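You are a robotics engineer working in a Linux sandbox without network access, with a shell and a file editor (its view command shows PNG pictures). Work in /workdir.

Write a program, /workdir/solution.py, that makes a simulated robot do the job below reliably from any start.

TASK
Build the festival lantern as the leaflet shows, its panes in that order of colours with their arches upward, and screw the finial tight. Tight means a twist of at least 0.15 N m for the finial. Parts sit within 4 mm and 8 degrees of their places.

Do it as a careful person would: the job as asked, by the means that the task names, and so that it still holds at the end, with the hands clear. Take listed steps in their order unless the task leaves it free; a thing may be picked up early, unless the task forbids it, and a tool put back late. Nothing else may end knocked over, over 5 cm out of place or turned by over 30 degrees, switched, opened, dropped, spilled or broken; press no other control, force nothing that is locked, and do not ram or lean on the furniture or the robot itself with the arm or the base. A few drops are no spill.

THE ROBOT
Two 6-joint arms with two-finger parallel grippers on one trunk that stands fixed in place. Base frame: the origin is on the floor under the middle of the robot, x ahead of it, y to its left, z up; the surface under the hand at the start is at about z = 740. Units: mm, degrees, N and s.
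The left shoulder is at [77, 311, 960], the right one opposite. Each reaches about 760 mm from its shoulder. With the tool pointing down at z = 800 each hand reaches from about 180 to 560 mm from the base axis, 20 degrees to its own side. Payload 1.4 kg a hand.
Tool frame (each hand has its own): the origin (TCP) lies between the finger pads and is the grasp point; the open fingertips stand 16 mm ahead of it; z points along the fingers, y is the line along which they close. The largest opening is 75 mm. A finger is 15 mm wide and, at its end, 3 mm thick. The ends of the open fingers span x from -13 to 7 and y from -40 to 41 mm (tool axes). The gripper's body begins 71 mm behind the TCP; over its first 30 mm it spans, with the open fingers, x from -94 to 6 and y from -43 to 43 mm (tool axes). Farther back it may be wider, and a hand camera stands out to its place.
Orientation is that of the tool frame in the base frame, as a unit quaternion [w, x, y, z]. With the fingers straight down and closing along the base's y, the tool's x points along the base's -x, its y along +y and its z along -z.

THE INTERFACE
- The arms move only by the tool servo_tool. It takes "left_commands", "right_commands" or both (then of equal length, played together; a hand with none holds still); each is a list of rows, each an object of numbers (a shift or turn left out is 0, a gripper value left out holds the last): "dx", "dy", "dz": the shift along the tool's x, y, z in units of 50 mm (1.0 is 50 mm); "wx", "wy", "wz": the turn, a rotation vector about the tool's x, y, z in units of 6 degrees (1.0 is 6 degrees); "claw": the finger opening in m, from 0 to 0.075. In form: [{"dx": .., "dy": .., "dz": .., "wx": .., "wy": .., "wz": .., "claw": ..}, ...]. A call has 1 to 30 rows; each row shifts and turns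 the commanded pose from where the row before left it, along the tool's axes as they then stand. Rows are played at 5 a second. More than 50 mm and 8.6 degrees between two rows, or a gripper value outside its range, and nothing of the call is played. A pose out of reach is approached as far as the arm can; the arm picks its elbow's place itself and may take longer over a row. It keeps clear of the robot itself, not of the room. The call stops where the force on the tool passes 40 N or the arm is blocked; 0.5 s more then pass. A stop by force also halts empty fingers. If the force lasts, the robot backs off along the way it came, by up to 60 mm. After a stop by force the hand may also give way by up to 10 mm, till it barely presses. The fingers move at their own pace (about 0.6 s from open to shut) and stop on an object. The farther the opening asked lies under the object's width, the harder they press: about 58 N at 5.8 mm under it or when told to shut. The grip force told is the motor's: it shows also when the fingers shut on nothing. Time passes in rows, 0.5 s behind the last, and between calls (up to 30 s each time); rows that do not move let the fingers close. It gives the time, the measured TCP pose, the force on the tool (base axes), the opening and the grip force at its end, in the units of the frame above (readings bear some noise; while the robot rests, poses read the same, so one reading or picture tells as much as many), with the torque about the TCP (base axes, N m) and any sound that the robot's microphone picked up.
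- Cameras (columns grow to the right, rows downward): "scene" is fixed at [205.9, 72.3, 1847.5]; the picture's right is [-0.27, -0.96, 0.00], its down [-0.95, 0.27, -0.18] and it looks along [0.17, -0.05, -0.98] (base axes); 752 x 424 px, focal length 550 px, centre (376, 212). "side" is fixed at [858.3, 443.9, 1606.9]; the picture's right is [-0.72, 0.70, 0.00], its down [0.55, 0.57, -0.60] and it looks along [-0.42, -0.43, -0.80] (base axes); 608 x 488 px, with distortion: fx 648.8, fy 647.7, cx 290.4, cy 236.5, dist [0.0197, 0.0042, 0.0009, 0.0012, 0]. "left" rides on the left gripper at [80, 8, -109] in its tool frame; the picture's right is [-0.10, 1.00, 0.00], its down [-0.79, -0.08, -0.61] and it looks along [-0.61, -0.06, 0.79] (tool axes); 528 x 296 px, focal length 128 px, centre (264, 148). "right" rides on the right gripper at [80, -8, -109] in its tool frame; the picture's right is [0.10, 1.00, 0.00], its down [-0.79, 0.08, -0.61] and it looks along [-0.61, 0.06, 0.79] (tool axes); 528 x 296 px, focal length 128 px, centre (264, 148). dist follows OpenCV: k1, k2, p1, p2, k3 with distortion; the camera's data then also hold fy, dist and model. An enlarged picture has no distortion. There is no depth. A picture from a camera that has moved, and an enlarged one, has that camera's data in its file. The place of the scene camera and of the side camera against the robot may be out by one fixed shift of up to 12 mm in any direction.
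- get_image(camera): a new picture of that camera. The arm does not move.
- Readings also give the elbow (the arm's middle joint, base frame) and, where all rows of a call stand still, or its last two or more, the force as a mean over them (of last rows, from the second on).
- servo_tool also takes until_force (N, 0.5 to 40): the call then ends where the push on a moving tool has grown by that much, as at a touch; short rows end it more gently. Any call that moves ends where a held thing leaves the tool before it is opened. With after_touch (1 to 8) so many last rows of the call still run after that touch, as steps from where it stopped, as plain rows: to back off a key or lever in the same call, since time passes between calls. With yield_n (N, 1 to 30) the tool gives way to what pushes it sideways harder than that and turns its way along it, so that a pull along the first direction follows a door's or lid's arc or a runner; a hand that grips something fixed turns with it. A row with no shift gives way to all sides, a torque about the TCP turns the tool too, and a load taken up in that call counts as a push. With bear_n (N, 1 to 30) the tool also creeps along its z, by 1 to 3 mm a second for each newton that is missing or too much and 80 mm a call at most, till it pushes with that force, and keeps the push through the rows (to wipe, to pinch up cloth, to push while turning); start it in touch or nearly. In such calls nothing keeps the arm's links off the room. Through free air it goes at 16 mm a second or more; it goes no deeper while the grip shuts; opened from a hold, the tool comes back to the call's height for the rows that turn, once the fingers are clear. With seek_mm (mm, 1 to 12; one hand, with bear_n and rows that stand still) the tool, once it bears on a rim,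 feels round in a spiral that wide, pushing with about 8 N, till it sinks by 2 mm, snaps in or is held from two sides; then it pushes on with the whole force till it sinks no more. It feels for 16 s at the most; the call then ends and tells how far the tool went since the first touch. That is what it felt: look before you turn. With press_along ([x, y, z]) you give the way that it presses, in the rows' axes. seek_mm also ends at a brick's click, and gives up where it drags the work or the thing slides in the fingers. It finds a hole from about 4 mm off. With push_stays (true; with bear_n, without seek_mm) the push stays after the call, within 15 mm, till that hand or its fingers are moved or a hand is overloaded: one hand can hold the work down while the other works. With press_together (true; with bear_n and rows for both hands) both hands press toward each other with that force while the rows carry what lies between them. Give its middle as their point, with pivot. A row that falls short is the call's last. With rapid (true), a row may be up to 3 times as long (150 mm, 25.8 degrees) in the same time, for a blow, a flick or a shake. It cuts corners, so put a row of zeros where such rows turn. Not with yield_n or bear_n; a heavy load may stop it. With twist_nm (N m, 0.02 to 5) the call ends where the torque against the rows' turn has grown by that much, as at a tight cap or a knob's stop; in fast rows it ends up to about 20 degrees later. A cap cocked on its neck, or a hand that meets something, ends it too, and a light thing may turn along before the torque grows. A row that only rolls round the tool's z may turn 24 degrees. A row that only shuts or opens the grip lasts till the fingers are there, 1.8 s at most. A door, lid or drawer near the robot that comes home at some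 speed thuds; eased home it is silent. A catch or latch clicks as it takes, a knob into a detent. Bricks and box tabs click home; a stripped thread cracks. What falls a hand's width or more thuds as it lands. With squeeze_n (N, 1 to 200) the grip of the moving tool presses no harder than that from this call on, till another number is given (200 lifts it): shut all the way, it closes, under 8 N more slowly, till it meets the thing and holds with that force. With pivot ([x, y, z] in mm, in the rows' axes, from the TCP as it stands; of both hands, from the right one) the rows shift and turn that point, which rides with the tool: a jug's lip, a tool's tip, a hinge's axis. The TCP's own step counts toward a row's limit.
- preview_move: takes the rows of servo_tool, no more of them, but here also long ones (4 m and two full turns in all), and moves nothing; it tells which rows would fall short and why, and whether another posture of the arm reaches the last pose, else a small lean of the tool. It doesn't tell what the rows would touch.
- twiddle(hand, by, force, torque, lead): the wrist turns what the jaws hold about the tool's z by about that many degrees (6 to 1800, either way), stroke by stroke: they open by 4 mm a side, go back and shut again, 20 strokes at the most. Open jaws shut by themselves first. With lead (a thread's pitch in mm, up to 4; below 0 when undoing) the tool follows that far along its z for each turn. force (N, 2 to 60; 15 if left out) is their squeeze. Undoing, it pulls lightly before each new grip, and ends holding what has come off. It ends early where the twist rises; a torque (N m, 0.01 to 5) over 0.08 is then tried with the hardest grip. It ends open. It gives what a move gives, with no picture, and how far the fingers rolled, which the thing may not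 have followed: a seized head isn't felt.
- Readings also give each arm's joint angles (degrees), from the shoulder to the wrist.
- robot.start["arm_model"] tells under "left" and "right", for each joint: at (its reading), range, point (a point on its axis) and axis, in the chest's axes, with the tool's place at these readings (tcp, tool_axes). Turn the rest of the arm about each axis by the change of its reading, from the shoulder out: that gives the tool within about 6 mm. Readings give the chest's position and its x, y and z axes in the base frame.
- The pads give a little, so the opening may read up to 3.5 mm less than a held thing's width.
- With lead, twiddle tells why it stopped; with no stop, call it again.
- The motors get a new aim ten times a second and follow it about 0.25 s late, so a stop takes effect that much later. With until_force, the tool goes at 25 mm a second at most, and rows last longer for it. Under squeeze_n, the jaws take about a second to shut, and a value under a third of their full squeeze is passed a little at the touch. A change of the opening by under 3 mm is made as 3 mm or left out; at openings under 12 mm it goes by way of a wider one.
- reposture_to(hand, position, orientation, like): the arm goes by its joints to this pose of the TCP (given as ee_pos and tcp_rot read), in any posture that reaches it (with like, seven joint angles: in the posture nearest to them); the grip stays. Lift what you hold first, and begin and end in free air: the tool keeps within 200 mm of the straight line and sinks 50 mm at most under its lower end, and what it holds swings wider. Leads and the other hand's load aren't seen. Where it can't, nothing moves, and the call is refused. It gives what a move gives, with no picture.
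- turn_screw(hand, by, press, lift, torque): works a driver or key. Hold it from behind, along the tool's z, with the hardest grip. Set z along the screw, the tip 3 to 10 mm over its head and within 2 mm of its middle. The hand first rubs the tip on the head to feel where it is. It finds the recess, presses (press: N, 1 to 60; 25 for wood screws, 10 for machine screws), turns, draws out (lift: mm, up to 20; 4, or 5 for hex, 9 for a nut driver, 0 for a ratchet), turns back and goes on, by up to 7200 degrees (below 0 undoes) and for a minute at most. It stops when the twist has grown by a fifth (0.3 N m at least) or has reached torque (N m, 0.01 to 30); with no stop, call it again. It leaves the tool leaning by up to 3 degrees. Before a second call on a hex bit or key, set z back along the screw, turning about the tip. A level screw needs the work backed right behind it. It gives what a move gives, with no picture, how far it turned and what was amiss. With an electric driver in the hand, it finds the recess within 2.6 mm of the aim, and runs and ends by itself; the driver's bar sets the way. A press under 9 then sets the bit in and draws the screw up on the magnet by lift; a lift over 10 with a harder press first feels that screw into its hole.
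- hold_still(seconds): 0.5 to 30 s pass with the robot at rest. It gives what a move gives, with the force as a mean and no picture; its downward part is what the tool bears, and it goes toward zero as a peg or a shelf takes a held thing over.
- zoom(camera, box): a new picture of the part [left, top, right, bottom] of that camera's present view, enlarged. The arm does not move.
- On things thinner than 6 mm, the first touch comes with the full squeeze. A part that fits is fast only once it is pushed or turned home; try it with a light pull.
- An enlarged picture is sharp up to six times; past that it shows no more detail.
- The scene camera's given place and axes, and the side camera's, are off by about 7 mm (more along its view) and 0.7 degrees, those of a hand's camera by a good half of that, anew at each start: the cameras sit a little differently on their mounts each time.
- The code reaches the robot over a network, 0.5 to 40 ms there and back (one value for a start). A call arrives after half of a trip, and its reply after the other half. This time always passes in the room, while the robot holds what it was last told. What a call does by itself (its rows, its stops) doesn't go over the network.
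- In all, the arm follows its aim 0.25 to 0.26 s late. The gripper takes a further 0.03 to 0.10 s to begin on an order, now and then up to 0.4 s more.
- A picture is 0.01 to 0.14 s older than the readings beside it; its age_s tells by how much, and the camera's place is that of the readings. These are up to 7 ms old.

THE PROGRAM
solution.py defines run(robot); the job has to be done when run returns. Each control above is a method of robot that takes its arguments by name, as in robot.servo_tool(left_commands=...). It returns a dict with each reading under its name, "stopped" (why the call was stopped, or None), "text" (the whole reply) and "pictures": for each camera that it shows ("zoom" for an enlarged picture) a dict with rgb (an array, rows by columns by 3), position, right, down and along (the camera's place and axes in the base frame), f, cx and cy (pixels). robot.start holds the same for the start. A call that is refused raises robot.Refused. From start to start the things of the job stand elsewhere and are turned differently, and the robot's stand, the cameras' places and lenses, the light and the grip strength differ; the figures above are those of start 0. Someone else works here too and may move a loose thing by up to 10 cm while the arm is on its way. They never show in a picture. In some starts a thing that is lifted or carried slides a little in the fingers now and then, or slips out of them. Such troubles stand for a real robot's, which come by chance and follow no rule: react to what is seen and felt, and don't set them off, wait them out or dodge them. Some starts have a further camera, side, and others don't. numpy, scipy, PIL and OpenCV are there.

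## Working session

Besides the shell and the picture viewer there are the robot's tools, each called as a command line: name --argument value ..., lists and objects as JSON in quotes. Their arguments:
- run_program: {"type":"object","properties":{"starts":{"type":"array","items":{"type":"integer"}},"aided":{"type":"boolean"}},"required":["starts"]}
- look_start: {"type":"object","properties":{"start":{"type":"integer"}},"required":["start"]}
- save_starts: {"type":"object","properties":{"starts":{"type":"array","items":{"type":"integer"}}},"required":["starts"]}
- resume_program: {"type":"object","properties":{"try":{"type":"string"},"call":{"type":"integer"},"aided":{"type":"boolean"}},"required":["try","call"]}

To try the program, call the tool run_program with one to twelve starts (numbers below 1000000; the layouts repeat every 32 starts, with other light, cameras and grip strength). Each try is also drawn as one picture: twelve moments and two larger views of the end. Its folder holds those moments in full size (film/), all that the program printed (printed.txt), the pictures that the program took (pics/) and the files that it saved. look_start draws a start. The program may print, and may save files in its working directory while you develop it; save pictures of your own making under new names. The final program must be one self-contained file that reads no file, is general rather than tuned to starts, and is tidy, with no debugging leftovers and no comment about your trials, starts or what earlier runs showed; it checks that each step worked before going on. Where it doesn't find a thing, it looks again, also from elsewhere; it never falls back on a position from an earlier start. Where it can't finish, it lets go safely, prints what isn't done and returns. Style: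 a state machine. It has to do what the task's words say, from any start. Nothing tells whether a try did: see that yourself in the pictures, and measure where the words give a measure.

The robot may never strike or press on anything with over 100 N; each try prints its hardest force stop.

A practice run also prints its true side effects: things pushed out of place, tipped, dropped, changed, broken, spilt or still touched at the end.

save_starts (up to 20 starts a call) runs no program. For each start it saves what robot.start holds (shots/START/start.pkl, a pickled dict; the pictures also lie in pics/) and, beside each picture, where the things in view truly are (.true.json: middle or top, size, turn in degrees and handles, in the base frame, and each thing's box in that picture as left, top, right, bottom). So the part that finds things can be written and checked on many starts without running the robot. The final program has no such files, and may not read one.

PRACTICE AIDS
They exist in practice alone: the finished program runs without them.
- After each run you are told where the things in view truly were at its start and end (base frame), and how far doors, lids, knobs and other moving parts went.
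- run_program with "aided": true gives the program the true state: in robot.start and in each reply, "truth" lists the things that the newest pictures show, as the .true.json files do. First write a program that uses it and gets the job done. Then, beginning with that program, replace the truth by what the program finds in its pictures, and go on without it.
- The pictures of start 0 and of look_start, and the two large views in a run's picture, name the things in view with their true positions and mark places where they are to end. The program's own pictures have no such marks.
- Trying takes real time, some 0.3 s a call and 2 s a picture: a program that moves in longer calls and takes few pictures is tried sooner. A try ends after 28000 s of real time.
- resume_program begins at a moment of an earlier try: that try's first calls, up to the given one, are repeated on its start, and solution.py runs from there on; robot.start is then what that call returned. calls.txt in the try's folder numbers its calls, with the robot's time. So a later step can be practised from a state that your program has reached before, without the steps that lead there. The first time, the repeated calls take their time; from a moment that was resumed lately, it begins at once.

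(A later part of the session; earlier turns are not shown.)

View /tmp/t.png

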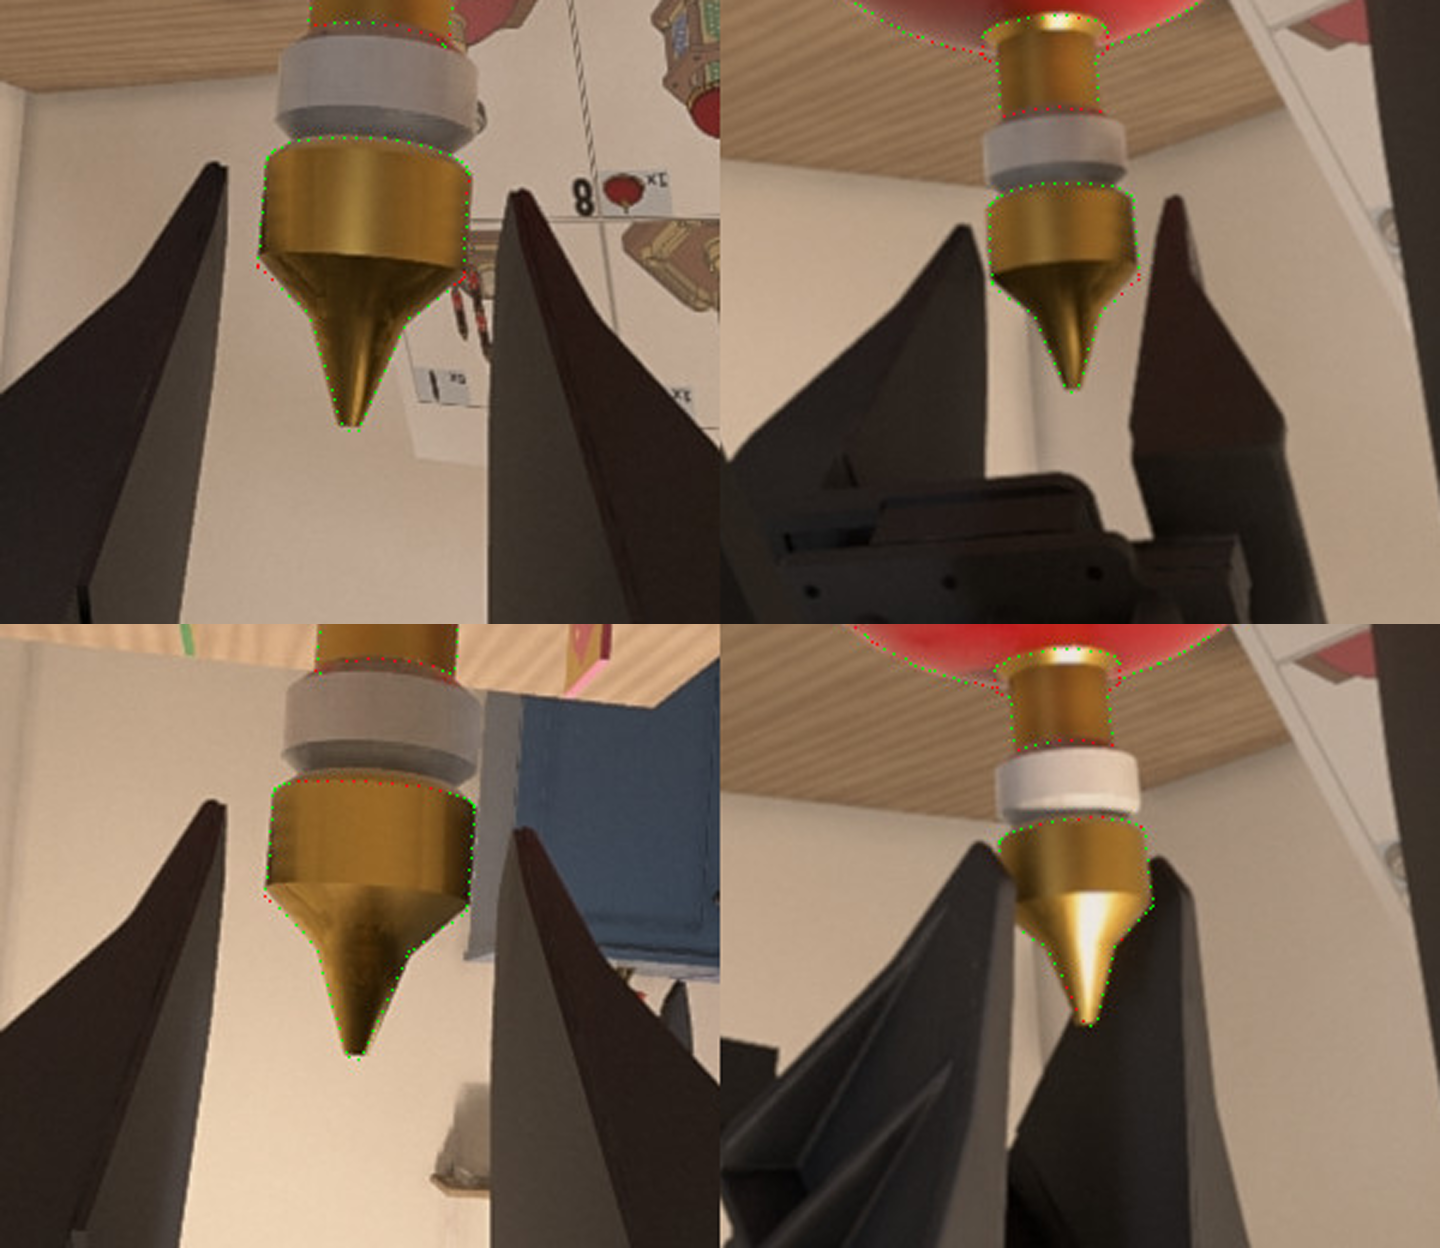

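```bash
cd /workdir && cat build.sh && wc -l src/* && cat src/a_head.py src/b_geom.py src/c_solids.py src/e_kit.py
```

```text
#!/bin/bash
# build.sh [extra files | checkpoint.pkl]: dev build ; build.sh final : final build
cd /workdir
if [ "$1" = final ]; then cat $(ls src/*.py | LC_ALL=C sort) > solution.py; else
cat $(ls src/*.py | LC_ALL=C sort) devlog.py > solution.py
for f in "$@"; do case $f in *.pkl) echo "_CK = '$(base64 -w0 $f)'" >> solution.py;; *) cat $f >> solution.py;; esac; done
fi
python3 -m py_compile solution.py && wc -l solution.py
   20 src/a_head.py
   96 src/b2_colours.py
  103 src/b_geom.py
  154 src/c_solids.py
  189 src/d_vision.py
   83 src/e_kit.py
   56 src/f_linkage.py
  210 src/g_find.py
  207 src/h_arm.py
   75 src/i_room.py
  268 src/j_plan.py
  457 src/k_job.py
 1918 total
"""Builds the festival lantern: holder, candle, pillars, panes, roof ring, dome, bead, finial.

Every part has a small solid model. The models are matched to the edges in the pictures, which
tells where the hands, the board and the parts truly are. A planner picks hand, grip and way for
each part, and a state machine fetches, fits and checks the parts in the leaflet's order.

Lengths are in mm and angles in degrees, unless a name says otherwise. Poses are 4 x 4 matrices.
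The world frame is the board's: its origin is on the mat under the middle of the lantern.
"""
import dataclasses
import enum
import functools
import itertools
import math

import cv2
import numpy as np
from scipy.spatial import ConvexHull
from scipy.spatial.transform import Rotation


# ---------------------------------------------------------------------------- poses

UP = np.array([0.0, 0.0, 1.0])


def unit(v):
    v = np.asarray(v, float)
    return v / (np.linalg.norm(v, axis=-1, keepdims=True) + 1e-12)


def norm(v):
    return float(np.linalg.norm(v))


def turn(vector):
    """Rotation matrix of a rotation vector in degrees."""
    return cv2.Rodrigues(np.radians(np.asarray(vector, float)))[0]


def turn_vector(matrix):
    return np.degrees(Rotation.from_matrix(matrix).as_rotvec())


def squared(matrix):
    """The rotation matrix nearest to a rounded one."""
    u, _, v = np.linalg.svd(np.asarray(matrix, float))
    return u @ v


def pose(place=(0, 0, 0), rotation=None):
    result = np.eye(4)
    result[:3, 3] = place
    if rotation is not None:
        result[:3, :3] = rotation
    return result


def spun(degrees, place=(0, 0, 0)):
    return pose(place, turn([0, 0, degrees]))


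def inverse(T):
    return pose(-T[:3, :3].T @ T[:3, 3], T[:3, :3].T)


def carry(T, points):
    return np.asarray(points, float) @ T[:3, :3].T + T[:3, 3]


def shifted(T, by):
    return pose(T[:3, 3] + by, T[:3, :3])


def from_step(step):
    return pose(step[:3], turn(step[3:]))


def to_step(T):
    return np.r_[T[:3, 3], turn_vector(T[:3, :3])]


def scatter(T, deviations):
    """The covariance of a body's pose whose steps have these deviations in a frame T of that body."""
    lever = np.kron(np.eye(2), T[:3, :3])
    lever[:3, 3:] = np.radians(np.cross(T[:3, 3], T[:3, :3].T).T)
    return lever @ np.diag(np.square(deviations)) @ lever.T


def between(A, B, share):
    swing = turn_vector(A[:3, :3].T @ B[:3, :3])
    return pose(A[:3, 3] + share * (B[:3, 3] - A[:3, 3]), A[:3, :3] @ turn(share * swing))


def apart(A, B):
    """Distance and angle between two poses."""
    step = to_step(inverse(A) @ B)
    return norm(step[:3]), norm(step[3:])


def angle_between(a, b):
    return math.degrees(math.atan2(norm(np.cross(a, b)), float(np.dot(a, b))))


def swing_onto(a, b):
    """The shortest rotation that takes direction a to direction b."""
    axis = np.cross(a, b)
    if norm(axis) < 1e-9:
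        axis = np.cross(a, [0.3, 0.5, 0.8])
    return turn(unit(axis) * angle_between(a, b))


def heading(v):
    return math.degrees(math.atan2(v[1], v[0]))


def polar(radius, degrees, z=0.0):
    return np.array([radius * math.cos(math.radians(degrees)), radius * math.sin(math.radians(degrees)), z])


def wrap(degrees, period=360.0):
    return (degrees + period / 2) % period - period / 2


# ---------------------------------------------------------------------------- solids

def spread(counts, first=0.5):
    """For so many samples on each of several curves: each sample's curve and its share of the way along it."""
    i = np.repeat(np.arange(len(counts)), counts)
    return i, (np.arange(len(i)) - (np.cumsum(counts) - counts)[i] + first) / counts[i]


def rings(circles, spacing):
    """Points round level circles, each given as (x, y, z, radius)."""
    i, share = spread(np.ceil(2 * math.pi * circles[:, 3] / spacing + 0.1).astype(int))
    return circles[i, :3] + circles[i, 3:] * np.c_[np.cos(2 * math.pi * share), np.sin(2 * math.pi * share), 0 * share]


class Lathe:
    """A solid of revolution about z. Each row of the profile is (radius, z, material up to the next row)."""

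    def __init__(self, profile, at=(0, 0, 0)):
        self.at = np.array(at, float)
        self.r = np.array([row[0] for row in profile], float)
        self.z = np.array([row[1] for row in profile], float)
        for i in range(1, len(self.z)):
            if abs(self.z[i] - self.z[i - 1]) < 1e-3:
                self.z[i] = self.z[i - 1] + 1e-3
        self.material = np.array([MATERIAL[row[2]] for row in profile[:-1]])
        self.slope = np.diff(self.r) / np.diff(self.z)
        self.middle = self.at + [0, 0, (self.z.min() + self.z.max()) / 2]
        self.reach = math.hypot(self.r.max(), np.ptp(self.z) / 2)
        rims = self.r > 0.2
        self.circles = np.c_[self.at + np.outer(self.z[rims], UP), self.r[rims]]

    def lines(self, eye):
        """The outlines of the side faces as seen from eye."""
        eye = eye - self.at
        far = math.hypot(eye[0], eye[1]) + 1e-9
        cosine = (self.r[:-1] + self.slope * (eye[2] - self.z[:-1])) / far
        i = np.flatnonzero(np.abs(cosine) < 1)
        half = np.arccos(cosine[i])
        around = math.atan2(eye[1], eye[0]) + np.r_[half, -half]
        i = np.r_[i, i]
        ends = [np.c_[self.r[k] * np.cos(around), self.r[k] * np.sin(around), self.z[k]] for k in (i, i + 1)]
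        return np.stack(ends, 1) + self.at

    def skin(self, spacing):
        """Points all over the surface."""
        i, share = spread(np.ceil(np.hypot(np.diff(self.r), np.diff(self.z)) / spacing).astype(int), 0.0)
        r, z = (np.r_[each[i] + share * np.diff(each)[i], each[-1]] for each in (self.r, self.z))
        return rings(np.c_[self.at + np.outer(z, UP), r], spacing)

    def hit(self, eye, rays):
        """Distance and material of the first face that each ray meets."""
        eye = eye - self.at
        start = -rays @ eye
        o = eye + start[:, None] * rays
        dz, oz = rays[:, 2:], o[:, 2:]
        radius = self.r[:-1] + self.slope * (oz - self.z[:-1])
        a = (rays[:, :2] ** 2).sum(1)[:, None] - (self.slope * dz) ** 2
        b = (o[:, :2] * rays[:, :2]).sum(1)[:, None] - radius * self.slope * dz
        c = (o[:, :2] ** 2).sum(1)[:, None] - radius ** 2
        with np.errstate(invalid='ignore', divide='ignore'):
            root = np.sqrt(b * b - a * c)
            t = np.stack([(-b - root) / a, (-b + root) / a])
            share = (oz + t * dz - self.z[:-1]) / np.diff(self.z)
            t = t + start[:, None]
            t = np.where((share >= 0) & (share <= 1) & (t > 0), t, np.inf).min(0)
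        return t.min(1), self.material[t.argmin(1)]


class Hull:
    """A convex solid, with round holes (x, y, radius) right through it along z."""

    def __init__(self, points, material, faces=(), holes=()):
        """faces lists (direction, material) for faces that differ from the rest."""
        points = np.array(points, float)
        hull = ConvexHull(points)
        _, first, face = np.unique(np.round(hull.equations, 4) + 0.0, axis=0, return_index=True, return_inverse=True)
        self.planes = hull.equations[first]
        self.corners, self.triangles = points[hull.vertices], points[hull.simplices]
        self.material = np.full(len(first), MATERIAL[material])
        for direction, name in faces:
            self.material[self.planes[:, :3] @ unit(direction) > 0.99] = MATERIAL[name]
        pairs = {tuple(sorted(np.delete(corners, k)))
                 for i, corners in enumerate(hull.simplices) for k in range(3)
                 if face[i] != face[hull.neighbors[i, k]]}
        self.edges = points[np.array(sorted(pairs))]
        self.middle = (points.min(0) + points.max(0)) / 2
        self.reach = np.linalg.norm(points - self.middle, axis=1).max()
        self.holes = holes
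        self.circles = np.array([[x, y, z, r] for x, y, r in holes
                                 for z in (points[:, 2].min(), points[:, 2].max())]).reshape(-1, 4)

    def lines(self, eye):
        return self.edges

    def skin(self, spacing):
        """Points along all edges, and fewer over the faces."""
        def along(starts, ends, step):
            i, share = spread(np.ceil(np.linalg.norm(ends - starts, axis=1) / step + 1e-6).astype(int), 0.0)
            return i, starts[i] + share[:, None] * (ends - starts)[i]

        i, feet = along(self.triangles[:, 0], self.triangles[:, 1], 2 * spacing)
        faces = along(feet, self.triangles[i, 2], 2 * spacing)[1]
        faces = faces[np.unique(np.round(faces / (2 * spacing)), axis=0, return_index=True)[1]]
        for x, y, r in self.holes:
            faces = faces[np.hypot(faces[:, 0] - x, faces[:, 1] - y) > r]
        return np.r_[self.corners, along(self.edges[:, 0], self.edges[:, 1], spacing)[1], faces, rings(self.circles, spacing)]

    def hit(self, eye, rays):
        towards = rays @ self.planes[:, :3].T
        with np.errstate(invalid='ignore', divide='ignore'):
            t = -(self.planes[:, :3] @ eye + self.planes[:, 3]) / towards
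        entries = np.where(towards < 0, t, -np.inf)
        enter, leave = entries.max(1), np.where(towards > 0, t, np.inf).min(1)
        material = self.material[entries.argmax(1)]
        for x, y, r in self.holes:
            o = eye[:2] - [x, y]
            a, b = (rays[:, :2] ** 2).sum(1) + 1e-12, rays[:, :2] @ o
            root = np.sqrt(np.maximum(b * b - a * (o @ o - r * r), 0))
            inside = (enter > (-b - root) / a) & (enter < (-b + root) / a)
            enter = np.where(inside, (-b + root) / a, enter)
            material = np.where(inside, MATERIAL['bore' if r < 10 else 'wood side'], material)
        return np.where((enter < leave) & (enter > 0), enter, np.inf), material


def box(low, high):
    return np.array(list(itertools.product(*zip(low, high))), float)


def hexagon(apothem, z):
    return [polar(apothem / math.cos(math.pi / 6), 30 + 60 * k, z) for k in range(6)]


class Body:
    """Something with a pose, given in its parent's frame, and with solids that show in pictures."""

    blur = 0.0      # by what share its size in a picture may differ from the model's

    def __init__(self, name, solids=(), T=None, parent=None):
        self.name, self.solids, self.parent = name, list(solids), parent
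        self.T = np.eye(4) if T is None else T

    @property
    def world(self):
        return self.T if self.parent is None else self.parent.world @ self.T

    def rides_on(self, other):
        return self is other or (self.parent is not None and self.parent.rides_on(other))

    def attach(self, parent):
        world = self.world
        self.parent = parent
        self.T = world if parent is None else inverse(parent.world) @ world


# ---------------------------------------------------------------------------- the kit and the hands

TABLE_Z, TABLE_EDGE, LEAFLET_X = -9.0, -230.0, 160.0
MAT_LOW, MAT_HIGH = np.array([-200.0, -410.0]), np.array([120.0, 410.0])
FLOOR_Z, RIM_Z = 16.0, 28.0     # the top of the lantern's base, and of its sockets and rails
SOCKET_RADIUS = 66.0
SLOT_RADIUS = SOCKET_RADIUS * math.cos(math.pi / 6)
PILLAR_STANDS = [pose((x, y, 0)) for x in (-100, -25, 50) for y in (145, 200)]
PANE_STANDS = [pose((x, y, 0)) for x in (-100, -25, 50) for y in (272, 352)]
PANE_COLOURS = ('green', 'blue', 'pink')    # as on the leaflet: from the back round to the left, twice


def rail(T, profile, material, faces=()):
    """A bar along y beside a pane's foot, with this profile of (x, z)."""
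    return Hull(carry(T, [(x, y, z) for x, z in profile for y in (-22.6, 22.6)]), material, faces)


def fixtures():
    """The table, the board, the lantern's base and the stands."""
    tops = [(UP, 'wood')] + [(polar(1, angle, 0.85), 'wood') for angle in range(0, 360, 60)]
    base = [Hull(hexagon(76.2, 0) + hexagon(76.2, 14.1) + hexagon(74.6, FLOOR_Z), 'wood side', tops),
            Lathe([(26.4, FLOOR_Z, 'brass side'), (26.4, 20.4, 'brass'), (23.8, 20.4, 'brass side'), (23.8, FLOOR_Z, '')])]
    for angle in range(0, 360, 60):
        base.append(Lathe([(8.5, FLOOR_Z, 'brass side'), (8.5, RIM_Z, 'brass'), (5.8, RIM_Z, 'brass'),
                           (4.8, RIM_Z - 1, 'brass side'), (4.8, FLOOR_Z, '')], polar(SOCKET_RADIUS, angle + 30)))
        for side in (0, 180):
            T = spun(angle + side, polar(SLOT_RADIUS, angle))
            profile = [(2.25, FLOOR_Z), (5.65, FLOOR_Z), (5.65, RIM_Z), (3.65, RIM_Z), (2.25, RIM_Z - 1.4)]
            base.append(rail(T, profile, 'brass side', [(UP, 'brass'), (T[:3, :3] @ [-1, 0, 1], 'brass')]))
    stands = [Lathe([(9.45, 0, 'stand'), (9.45, 11.8, 'stand'), (5, 11.8, 'stand'), (5, 0, '')], T[:3, 3])
              for T in PILLAR_STANDS]
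    stands += [rail(T @ spun(side), [(2.4, 0), (5.3, 0), (5.3, 11), (2.4, 11)], 'stand')
               for T in PANE_STANDS for side in (0, 180)]
    return [Body('table', [Hull(box((TABLE_EDGE, -750, -40), (LEAFLET_X + 15, 480, TABLE_Z)), 'table')]),
            Body('board', [Hull(box((*MAT_LOW, TABLE_Z), (*MAT_HIGH, 0)), 'board', [(UP, 'mat')])]),
            Body('base', base), Body('stands', stands)]


def pane_solids(colour):
    arch = [(18, 15.5), (18, 60), (15, 69), (0, 79.5)]
    window = [(x, side * y, z) for x in (-2.05, 2.05) for side in (-1, 1) for y, z in arch]
    return [Hull(box((-2, -23.5, 0), (2, 23.5, 86)), colour, [((1, 0, 0), 'frame'), ((-1, 0, 0), 'frame')]),
            Hull(window, colour)]


SOLIDS = {
    'holder': [Lathe([(0, 0, 'gilt'), (23, 0, 'gilt'), (23, 16, 'brass'), (19.7, 16, 'gilt'), (19.7, 8, 'brass'),
                      (0, 8, '')])],
    'candle': [Lathe([(0, 0, 'wax'), (19, 0, 'wax'), (19, 29.8, 'wax'), (18.1, 30.7, 'wax'), (1.5, 30.7, 'flame'),
                      (4.5, 38.5, 'flame'), (3.6, 45, 'flame'), (0, 52, '')])],
    'pillar': [Lathe([(0, 0, 'gilt'), (3.4, 0, 'gilt'), (4.5, 2.5, 'gilt'), (4.5, 12, 'wood side'), (7.2, 12, 'wood side'),
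                      (7.2, 14.5, 'frame'), (7.2, 19, 'wood side'), (7.2, 83, 'frame'), (7.2, 87.5, 'wood side'),
                      (7.2, 90, 'wood side'), (3.9, 90, 'gilt'), (3.9, 100, 'gilt'), (0.8, 106, 'gilt'), (0, 106, '')])],
    'ring': [Hull(hexagon(71, 0) + hexagon(71, 12), 'wood side', [(UP, 'wood'), (-UP, 'wood')],
                  [(0, 0, 45.8)] + [(*polar(SOCKET_RADIUS, 30 + 60 * k)[:2], 4.5) for k in range(6)])],
    'dome': [Lathe([(0, 0, 'gilt'), (44, 0, 'gilt'), (44, 7.2, 'gilt'), (52, 7.2, 'gilt'), (52, 10, 'gilt'), (47.6, 10, 'red')]
                   + [(47.6 * math.cos(a), 16 + 36.8 * math.sin(a), 'red') for a in np.linspace(0.02, 1.25, 8)]
                   + [(11.2, 51.9, 'gilt'), (11.2, 54.6, 'gilt'), (8.8, 54.6, 'gilt'), (8.8, 68, 'gilt'),
                      (2.9, 68, 'gilt'), (2.9, 88, 'gilt'), (1.5, 90, 'gilt'), (0, 90, '')])],
    'bead': [Lathe([(3.5, 1.2, 'bead'), (4.8, 0, 'bead'), (9.1, 0, 'bead'), (12.6, 3, 'bead'), (12.6, 11.3, 'bead'),
                    (9.1, 14.3, 'bead'), (4.8, 14.3, 'bead'), (3.5, 13.1, 'finger'), (3.5, 1.2, '')])],
    'finial': [Lathe([(0, 12, 'bore'), (3.3, 12, 'bore'), (3.3, 0, 'gilt'), (12.75, 0, 'gilt'), (12.75, 13.2, 'gilt'),
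                      (6, 18.9, 'gilt'), (0.9, 32.8, 'gilt'), (0, 32.8, '')])],
    **{colour: pane_solids(colour) for colour in PANE_COLOURS},
}

PADS = pose((0.8, 0, 12))   # where the fingers take things, in the tool's frame
FINGER = ((16, -5, 6.7, 2.7), (-11.8, -26.1, 7.4, 7.1), (-44.5, -62, 7, 21.2), (-60, -94, 7, 27))  # z, x, x, thickness


@functools.cache
def hand_solids(gap):
    """The fingers at this opening, the gripper's body and the wrist, in the tool's frame."""
    solids = [Hull(box((-94, -45, -101), (7, 45, -60)), 'finger'), Hull(box((-80, -36, -200), (-10, 36, -101)), 'finger')]
    for side in (1, -1):
        rings = [[(x, side * (gap / 2 + y), z) for x in (low, high) for y in (0, thick)] for z, low, high, thick in FINGER]
        solids += [Hull(a + b, 'finger') for a, b in zip(rings, rings[1:])]
    return solids


CAMERA_SOLIDS = [Hull(box((-12, -12, -27), (12, 12, -3)), 'finger'),     # its case and its stalk, in its own frame
                 Hull(np.r_[box((-6, -10, -21), (6, -10, -9)), box((-6, -85, 20), (6, -85, 32))], 'finger')]
```

```bash
cd /workdir && cat src/k_job.py
```

```text
# ---------------------------------------------------------------------------- the job

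class State(enum.Enum):
    SURVEY, CHOOSE, PLAN, FETCH, CARRY, FIT, RELEASE, CHECK, SCREW, RECOVER, SEARCH, FINISH, GIVE_UP, END = range(14)


@dataclasses.dataclass(eq=False)
class Step:
    """What the leaflet asks for at one spot, and the part that sits there."""
    name: str
    spot: Spot
    part: Part = None


def leaflet(room, shoulder):
    """The steps in the leaflet's order. Among pillars and among panes, those farthest from a shoulder come first."""
    def far_first(steps):
        return sorted(steps, key=lambda step: -norm(step.spot.T[:2, 3] - shoulder[:2]))

    base, kit = room.base, {part.name: part for part in room.parts}
    pillars = [Step('pillar', Spot(pose(polar(SOCKET_RADIUS, angle, FLOOR_Z)), 12, 0.2, base)) for angle in range(30, 360, 60)]
    panes = [Step(PANE_COLOURS[angle // 60 % 3], Spot(spun(angle, polar(SLOT_RADIUS, angle, FLOOR_Z)), 12, 0.4, base,
                                                      [[15 * UP, polar(aside, angle, 19)] for aside in (18, -18)]))
             for angle in range(0, 360, 60)]
    return [Step('holder', Spot(pose(FLOOR_Z * UP), 4.4, 0.5, base)),
            Step('candle', Spot(pose(8 * UP), 8, 0.5, kit['holder'])),
            *far_first(pillars), *far_first(panes),
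            Step('ring', Spot(pose(106 * UP), 16, 1.5, base)),
            Step('dome', Spot(pose(5 * UP), 7, 1.2, kit['ring'])),
            Step('bead', Spot(pose(68 * UP), 22, 0.4, kit['dome'])),
            Step('finial', Spot(pose(90 * UP), 0, 0.3, kit['dome']))]


class Job:
    LOOSE = ('dome', 'ring', 'candle', 'holder', 'bead', 'finial')
    PATIENCE = 9    # how many setbacks one step may have
    witness = None

    def __init__(self, robot):
        self.robot = robot
        self.arms = [Arm(robot, side) for side in ('left', 'right')]
        self.overhead = Eye(robot, 'scene')
        self.room = self.steps = self.step = self.part = self.arm = self.take = self.put = self.asides = None
        self.setbacks = self.misfits = 0

    def run(self, state=State.SURVEY):
        while state is not State.END:
            try:
                state = getattr(self, state.name.lower())()
            except (Setback, self.robot.Refused) as setback:
                print(f'Setback: {setback}')
                self.setbacks += 1
                state = State.END if state is State.GIVE_UP else State.RECOVER if self.setbacks <= self.PATIENCE else State.GIVE_UP

    # looking

    def scene(self, *without):
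        return self.room.scene(*without) + [body for arm in self.arms for body in (arm.tool, arm.eye.body)]

    def onlookers(self, arm, point):
        """The arms whose cameras have a near view of a point: this one, and the other if it watches the lantern."""
        return [arm] + [self.witness] * (self.witness not in (None, arm) and norm(point[:2]) < 130)

    def observe(self, arm, focus, radius, parts=None, coarse=False, wobble=1.0):
        """Looks through the hands' cameras, and corrects the poses of the hands and of some parts."""
        parts, base = parts or {}, self.room.base
        doubt, scene, onlookers = arm.doubt(wobble), self.scene(), self.onlookers(arm, focus)
        marks = self.room.fixtures + [part for part in self.room.parts if part.steady and part not in parts]
        views = [arm.eye.look()] + [each.eye.zoom(focus, radius) for each in onlookers]
        pixels = math.sqrt(np.trace(doubt[:3, :3])) + 3 * math.sqrt(np.trace(doubt[3:, 3:]))
        Match(views[:1], scene, {arm.tool: doubt}, [each for each in (24, 16, 10, 6) if each < 3 * pixels] + [4], marks)
        if coarse:
            Match(views[1:], scene, parts, [20, 14, 9], list(parts), 4.0)
        if Match(views[:1], scene, {base: [1, 1, 0.01, 0.01, 0.01, 1]}, [4], [base]).support()[1] < 0.6:
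            Match(views[:1], scene, {base: [15, 15, 0.01, 0.01, 0.01, 8]}, [24, 16, 10, 6, 4], [base])
        free = {arm.tool: doubt, base: [0.5, 0.5, 0.01, 0.01, 0.01, 0.3], **parts}
        free.update({each.tool: [0.2, 0.2, 0.2, 0.04, 0.04, 0.04] for each in onlookers[1:]})
        match = Match(views, scene, free, [7, 5, 4], marks + list(parts))
        arm.learn(arm.tool.T, match.doubt(arm.tool))
        return views, match

    def calibrate(self, arm):
        """Finds where a hand's camera sits, from the fingertips, and gets a first idea of the arm's faults."""
        for place, tilt, swing in (((370, 200, 960), 25, 0), ((400, 130, 930), 35, 25), ((380, 200, 920), 15, -20)):
            self.travel(arm, self.posture(arm, place, tilt, swing), 50)
            if not arm.ready:
                self.observe(arm, arm.tool.T[:3, 3], 100)
                tips = Body('fingertips', arm.tool.solids[2::3], parent=arm.tool)
                view = arm.eye.zoom(carry(arm.tool.T, [-10, 0, 0]), 42)
                Match([view], self.scene(), {arm.eye.body: [3.5, 3.5, 3.5, 0.35, 0.35, 0.35]},
                      [24, 16, 10, 6, 4], [tips], 3.0)
                arm.forget()
                arm.ready = True
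            self.observe(arm, np.zeros(3), 110)

    def sight(self, part, shift):
        """Looks at a resting part that may be off by so much."""
        arm, eye = self.arm, self.arm.eye.body.world[:3, 3]
        if part.steady:
            doubt = part.doubt((0.25, 0.25, 0.1), 0.6, about=np.zeros(3))
        elif not part.perched and abs(part.height_over_ground(part.T)) < 4:
            doubt = part.doubt((shift, shift, 0.25), 0.15 if shift < 3 and part.level() else 2 * shift, 2.5 * shift)
            part.land(eye)
        else:
            doubt = part.doubt((shift, shift, min(shift, 2) / 2), 2 * shift, 2.5 * shift)
        _, match = self.observe(arm, part.centre, part.radius + 22 + 3 * shift, {part: doubt}, shift >= 3)
        if not match.shows(part):
            raise Setback(f'the {part.name} is not where it was')

    def watch(self, wobble=1.0):
        """Looks at the part in the hand, and at what it goes onto. Gives its shift from its seat."""
        arm, part, bearer, before = self.arm, self.part, self.put.spot.parent, self.part.T
        onlookers = self.onlookers(arm, part.centre)
        parts = {part: part.doubt_in_hand(1.2 * len(onlookers))}
        while isinstance(bearer, Part) and norm(part.world[:3, 3] - self.put.seat[:3, 3]) < 60:
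            parts[bearer] = bearer.doubt((0.7, 0.7, 0.1), 0.1)
            bearer = bearer.parent
        _, match = self.observe(arm, part.world[:3, 3], max(40, 0.8 * part.radius + 15), parts, wobble=wobble)
        if not arm.grips(self.put.grip.width):
            raise Setback(f'the {part.name} has left the fingers')
        faint = part.name == 'bead' or (self.put.grip.width < 10 and len(onlookers) == 1)   # white on white, or edge on
        if not faint and (match.support(part)[1] < 0.6 or part.slide_from(before) > 2):
            views, seen = [each.eye.zoom(part.centre, part.radius + 25) for each in onlookers], part.T
            poses = [PADS @ from_step([0, 0, 0, 0, angle, 0]) @ inverse(PADS) @ shifted(before, -down * arm.tool.T[2, :3])
                     for down in (0, 6) for angle in (0, -9, 9, -18, 18, -28, 28, -40, 40)]
            if not find_among(views, part, self.scene(part), [seen] + poses, lambda: part.doubt_in_hand(3)):
                raise Setback(f'the {part.name} is not to be seen in the hand')
            if part.slide_from(before) > 7:
                raise Setback(f'the {part.name} has slid in the fingers')
        return part.world[:3, 3] - self.put.seat[:3, 3]

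    def lift(self):
        """How high the highest point of the held part's foot is over its seat."""
        height = self.watch(2)[2]
        return height + self.part.half_width * norm(self.part.world[:2, 2])

    def overview(self):
        for arm in self.arms:
            self.park(arm)
        self.overhead.look()
        return [self.overhead.zoom((-40, y, 20), 225) for y in (230, -60, -350)]

    # moving

    def posture(self, arm, place, tilt, swing=0):
        """The joint angles for a place in the robot's frame (on the arm's own side), with the hand tilted outward."""
        place = np.multiply(place, [1, arm.outward, 1])
        rotation = turn([0, 0, heading(place - arm.linkage.root) - swing * arm.outward]) @ DOWN @ turn([0, -tilt, 0])
        return arm.linkage.solve(pose(place, rotation)) + arm.faults[:6]

    def partner(self, arm):
        return self.arms[arm is self.arms[0]]

    def travel(self, arm, joints, gap=None):
        way = route(self.room, arm, joints, arm.gap if gap is None else max(gap, arm.gap))
        if arm is self.arm and self.witness and arm.distance(way, self.witness) < ELBOW_ROOM:
            self.park(self.witness)
        arm.follow(way, gap)

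    def park(self, arm):
        joints = self.posture(arm, (190, 500, 1000), 0)
        if arm is self.witness:
            self.witness = None
        if np.abs(joints - arm.joints).max() > 6:
            self.travel(arm, joints)

    def employ(self, arm):
        """Makes an arm the one that works."""
        for each in self.arms:
            if not each.ready:
                self.park(self.partner(each))
                self.calibrate(each)
        if arm is not self.arm:
            self.park(self.partner(arm))
            self.arm, self.witness = arm, None

    def post_witness(self):
        """Brings the other hand's camera to where it sees the work from the side."""
        other = self.partner(self.arm)
        joints = None if self.witness else lookout(self.room, other, self.arm)
        if joints is not None:
            self.travel(other, joints, 75)
            for wobble in (3, 1):
                self.observe(other, np.zeros(3), 110, wobble=wobble)
            self.witness = other

    def bring(self, shift, free=True):
        """Moves the held part to a shift from its seat. The hand turns only where that is worth it."""
        arm, goal = self.arm, shifted(self.put.seat, shift)
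        if not free or apart(goal, self.part.world)[1] < 0.8:
            arm.glide(shifted(arm.tool.T, (goal - self.part.world)[:3, 3]), 4, free)
        else:
            arm.glide(goal @ inverse(self.part.T), 4, free)

    def steer(self, shift, within):
        """Brings the held part to a shift from its seat, and corrects it by sight."""
        for _ in range(7):
            self.bring(shift)
            off = self.watch(2) - shift
            if norm(off[:2]) < within and abs(off[2]) < 2:
                break

    def restance(self, stance, spot, grip=None):
        stance = Planner(self.room, self.arms, self.part).stance(stance.arm, grip or stance.grip, spot)
        if not stance:
            raise Setback(f'the hand has no room for the {self.part.name}')
        return stance

    def source(self, part):
        """The spot that a part is taken from."""
        spot = self.step.spot
        if norm(part.world[:3, 3] - spot.world[:3, 3]) < spot.mouth + 5:
            return Spot(part.world, spot.mouth, ways=spot.ways if spot.slot else None)
        return Spot(part.world, 12 if part.name in PANE_COLOURS + ('pillar',) else 0)

    def holding(self):
        """The grip as it truly is."""
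        return dataclasses.replace(self.put.grip, T=inverse(self.part.T))

    # the states

    def survey(self):
        eye, seen = self.overhead, self.overhead.body.T
        eye.body.T = inverse(find_board(eye.look(), 749)) @ seen
        self.settle_board(seen)
        views = self.overview()
        Match([eye.wide], self.room.scene(), {eye.body: [25, 25, 25, 1.5, 1.5, 1.5]}, [14, 8, 5])
        Match(views, self.room.scene(), {eye.body: [10, 10, 10, 0.6, 0.6, 0.6]}, [6, 4])
        self.settle_board(seen)
        for T in PANE_STANDS:
            panes = [Part(colour, T, True) for colour in PANE_COLOURS]
            self.room.parts.append(max(panes, key=lambda pane: evidence(views[0], pane, self.room.fixtures)[0]))
        for name in self.LOOSE:
            part = Part(name)
            if not find_part(views, part, self.room.scene(), (-240, -620), (175, 440)):
                raise Setback(f'the {name} is not to be seen')
            self.room.parts.append(part)
        self.steps = leaflet(self.room, carry(self.arms[0].foot, self.arms[0].linkage.root))
        return State.CHOOSE

    def settle_board(self, seen):
        board = seen @ inverse(self.overhead.body.T)
        board = spun(heading(board[:3, 0]), board[:3, 3])
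        self.room = Room(board)
        self.room.parts = [Part('pillar', T, True) for T in PILLAR_STANDS]
        for arm in self.arms:
            arm.board = board
            arm.locate()

    def choose(self):
        step = next((step for step in self.steps if step.part is None), None)
        if step is not self.step:
            self.step, self.part, self.setbacks, self.misfits = step, None, 0, 0
            self.asides = itertools.cycle((0, 0, 1.2, -1.2, 2.2, -2.2))
        return State.PLAN if step else State.FINISH

    def plan(self):
        goal = self.step.spot
        if self.arm and self.arm.load:
            held = dataclasses.replace(self.put, grip=self.holding(), cost=0.0)
            _, _, put = Planner(self.room, self.arms, self.part).transfer([held], goal, self.misfits < 2)
            if not put:
                raise Setback(f'the {self.part.name} cannot be put anywhere as it is held')
            self.put = put
            return State.CARRY
        used = [step.part for step in self.steps]
        parts = [self.part] if self.part else [part for part in self.room.parts if part.name == self.step.name and part not in used]
        best = (np.inf, None, None)
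        for part in sorted(parts, key=lambda part: part.T[0, 3] + 0.1 * part.T[1, 3])[:2]:
            planner = Planner(self.room, self.arms, part)
            plan = planner.transfer(planner.holds(self.source(part)), goal)
            if plan[0] < best[0] - 1:
                best, self.part = plan, part
        if not best[1]:
            raise Setback(f'no hand can bring the {self.step.name} to its place')
        _, self.take, self.put = best
        self.misfits = 0
        return State.FETCH

    def fetch(self):
        arm, part, grip = self.take.arm, self.part, self.take.grip
        self.employ(arm)
        near = arm.joints_for(shifted(self.take.tool, self.take.back))
        above = raised(arm, near, 40)
        self.travel(arm, near if above is None else above, self.take.opening)
        self.sight(part, 5)
        if not part.steady:
            self.sight(part, 2)
        take = self.take = self.restance(self.take, self.source(part))
        self.travel(arm, arm.joints_for(shifted(take.tool, take.back)))
        hold = take.likeness @ grip.T
        self.sight(part, 1.5)
        for _ in range(6):
            arm.glide(part.world @ hold)
            self.sight(part, 1)
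            off = to_step(inverse(part.world @ hold) @ arm.tool.T)
            if abs(off[1]) < 0.8 and norm(off[:3]) < (1.1 if grip.short else 1.8):
                break
        arm.shut(grip.squeeze)
        if not arm.grips(grip.width):
            arm.open(take.opening)
            arm.glide(shifted(arm.tool.T, take.back))
            raise Setback(f'the fingers have missed the {part.name}')
        nominal = inverse(PADS) @ inverse(hold)
        part.attach(arm.tool)
        slide = to_step(inverse(PADS) @ part.T @ inverse(nominal)) * [1, 0, 1, 0, 1, 0]
        part.T = PADS @ from_step(slide) @ nominal
        arm.load, part.steady, part.perched = part, False, False
        start = arm.tool.T
        for shift in take.way:
            arm.glide(shifted(start, shift), 5, shift is take.way[-1])
        self.watch()
        return State.CARRY

    def carry(self):
        put = self.put = self.restance(self.put, self.put.spot, self.holding())
        self.travel(self.arm, self.arm.joints_for(shifted(put.tool, put.way[-1])))
        if put.spot.parent:
            self.post_witness()
        self.watch()
        return State.FIT

    def fit(self):
        put, mouth = self.put, self.put.spot.mouth
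        if put.spot.slot:
            self.steer(put.way[-1], 1.0)
        trial = max(mouth - 4, put.short)
        for _ in range(6):
            aside = next(self.asides) if mouth else 0
            sight = unit((self.part.world - self.arm.eye.body.world)[:3, 3] * [1, 1, 0])
            self.steer(put.way[0] + aside * sight, 0.9 if put.spot.parent or mouth else 3)
            if not mouth:
                break
            self.bring(trial * UP + aside * sight, False)
            if self.lift() < (trial + mouth) / 2 + 0.4:
                break
        else:
            self.misfits += 1
            raise Setback(f'the {self.part.name} does not go in')
        if not put.short:
            self.bring(-1.8 * UP * (put.seat[2, 3] < 50), False)
            if self.lift() > 2.8:
                self.misfits += 1
                raise Setback(f'the {self.part.name} does not go home')
        return State.RELEASE

    def straighten(self):
        """Stands a seated pillar upright, for one that is let go leaning rocks and may jump from its socket."""
        arm, part = self.arm, self.part
        for _ in range(6):
            seat, held = self.put.seat[:3, 3], carry(part.world, 70 * UP)
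            part.attach(None)
            part.T = pose(seat, swing_onto(part.T[:3, 2], held - seat) @ part.T[:3, :3])
            self.observe(arm, part.centre, part.radius + 10, {part: part.doubt((0.25, 0.25, 0.15), 2, 0.1, np.zeros(3))}, wobble=2)
            lean = part.T[:3, 2] * [1, 1, 0]
            part.attach(arm.tool)
            if norm(lean) < math.radians(0.75):
                break
            arm.glide(shifted(arm.tool.T, -70 * lean - 1.8 * UP), 4, False)

    def sway(self):
        """How far the roof stands off the middle of the base."""
        ring = next(part for part in self.room.parts if part.name == 'ring')
        return (ring.world - self.room.base.world)[:3, 3] * [1, 1, 0]

    def unsway(self):
        """Moves the hand till it no longer holds the roof aside, which makes the pillars lean."""
        for _ in range(5):
            if norm(self.sway()) < 1.8:
                break
            self.arm.glide(shifted(self.arm.tool.T, -self.sway()), 4, False)
            self.watch(2)

    def release(self):
        arm, part, put = self.arm, self.part, self.put
        if part.name == 'finial' and put.spot is self.step.spot:
            return State.SCREW
        if part.name == 'pillar' and put.spot.mouth:
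            self.straighten()
        if put.seat[2, 3] > 50:
            self.unsway()
        arm.load = None
        part.attach(None)
        part.T = put.spot.world @ put.likeness
        arm.open(put.opening)
        arm.glide(shifted(arm.tool.T, put.back), 8)
        return State.CHECK

    def check(self):
        arm, part, put = self.arm, self.part, self.put
        if not put.spot.mouth:
            self.sight(part, 4)
            return State.PLAN
        _, match = self.observe(arm, part.centre, part.radius + 20, {part: part.doubt((1, 1, 2), 4)}, wobble=3)
        far, angle = apart(put.seat, part.T)[0], angle_between(put.seat[:3, 2], part.T[:3, 2])
        if not match.shows(part) or far > 3.5 + put.spot.play or angle > 4:
            raise Setback(f'the {part.name} does not sit in its place')
        part.T, play = put.seat, put.spot.play
        self.observe(arm, part.centre, part.radius + 20, {part: part.doubt((play, play, 0.1), 0.15, 1, np.zeros(3))})
        part.steady = True
        if put.spot is not self.step.spot:
            return State.PLAN
        part.attach(put.spot.parent)
        self.step.part = part
        return State.CHOOSE

    def screw(self):
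        return State.END

    def recover(self):
        arm, part = self.arm, self.part
        if not self.steps:
            return State.SURVEY
        if not arm or not part:
            return State.CHOOSE
        if arm.load and not arm.grips(self.put.grip.width):
            arm.load = None
            part.attach(None)
            part.T = part.resting(part.centre, part.T[:3, :3])
        elif arm.load:
            off = part.world[:3, 3] - self.put.seat[:3, 3]
            if norm(off[:2]) < 10 and off[2] < self.put.way[-1][2]:
                start = shifted(arm.tool.T, -off[2] * UP)
                for shift in self.put.way:
                    arm.glide(shifted(start, shift), 5, False)
            return State.PLAN
        return State.SEARCH

    def search(self):
        arm, part = self.arm, self.part
        others, last = self.room.scene(part), part.T
        part.steady = False
        views, _ = self.observe(arm, part.centre, part.radius + 35)
        poses = [pose(last[:3, 3] + up * UP, turn(polar(lean, angle)) @ last[:3, :3])
                 for up, lean in ((0, 0), (8, 0), (3, 9), (5, 18)) for angle in range(0, 360, 45 if lean else 360)]
        if find_among(views[1:], part, self.scene(part), poses, lambda: part.doubt((3, 3, 1.5), 6)):
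            part.perched = True
            return State.PLAN
        part.T, part.perched = last, False
        if find_part(self.overview(), part, others, (-240, -620), (175, 440)):
            return State.PLAN
        raise Setback(f'the {part.name} is not to be seen')

    def finish(self):
        for arm in self.arms:
            self.park(arm)
        return State.END

    def give_up(self):
        print('Not done:', ', '.join(step.name for step in self.steps or [] if step.part is None))
        return State.END


def run(robot):
    Job(robot).run()
```

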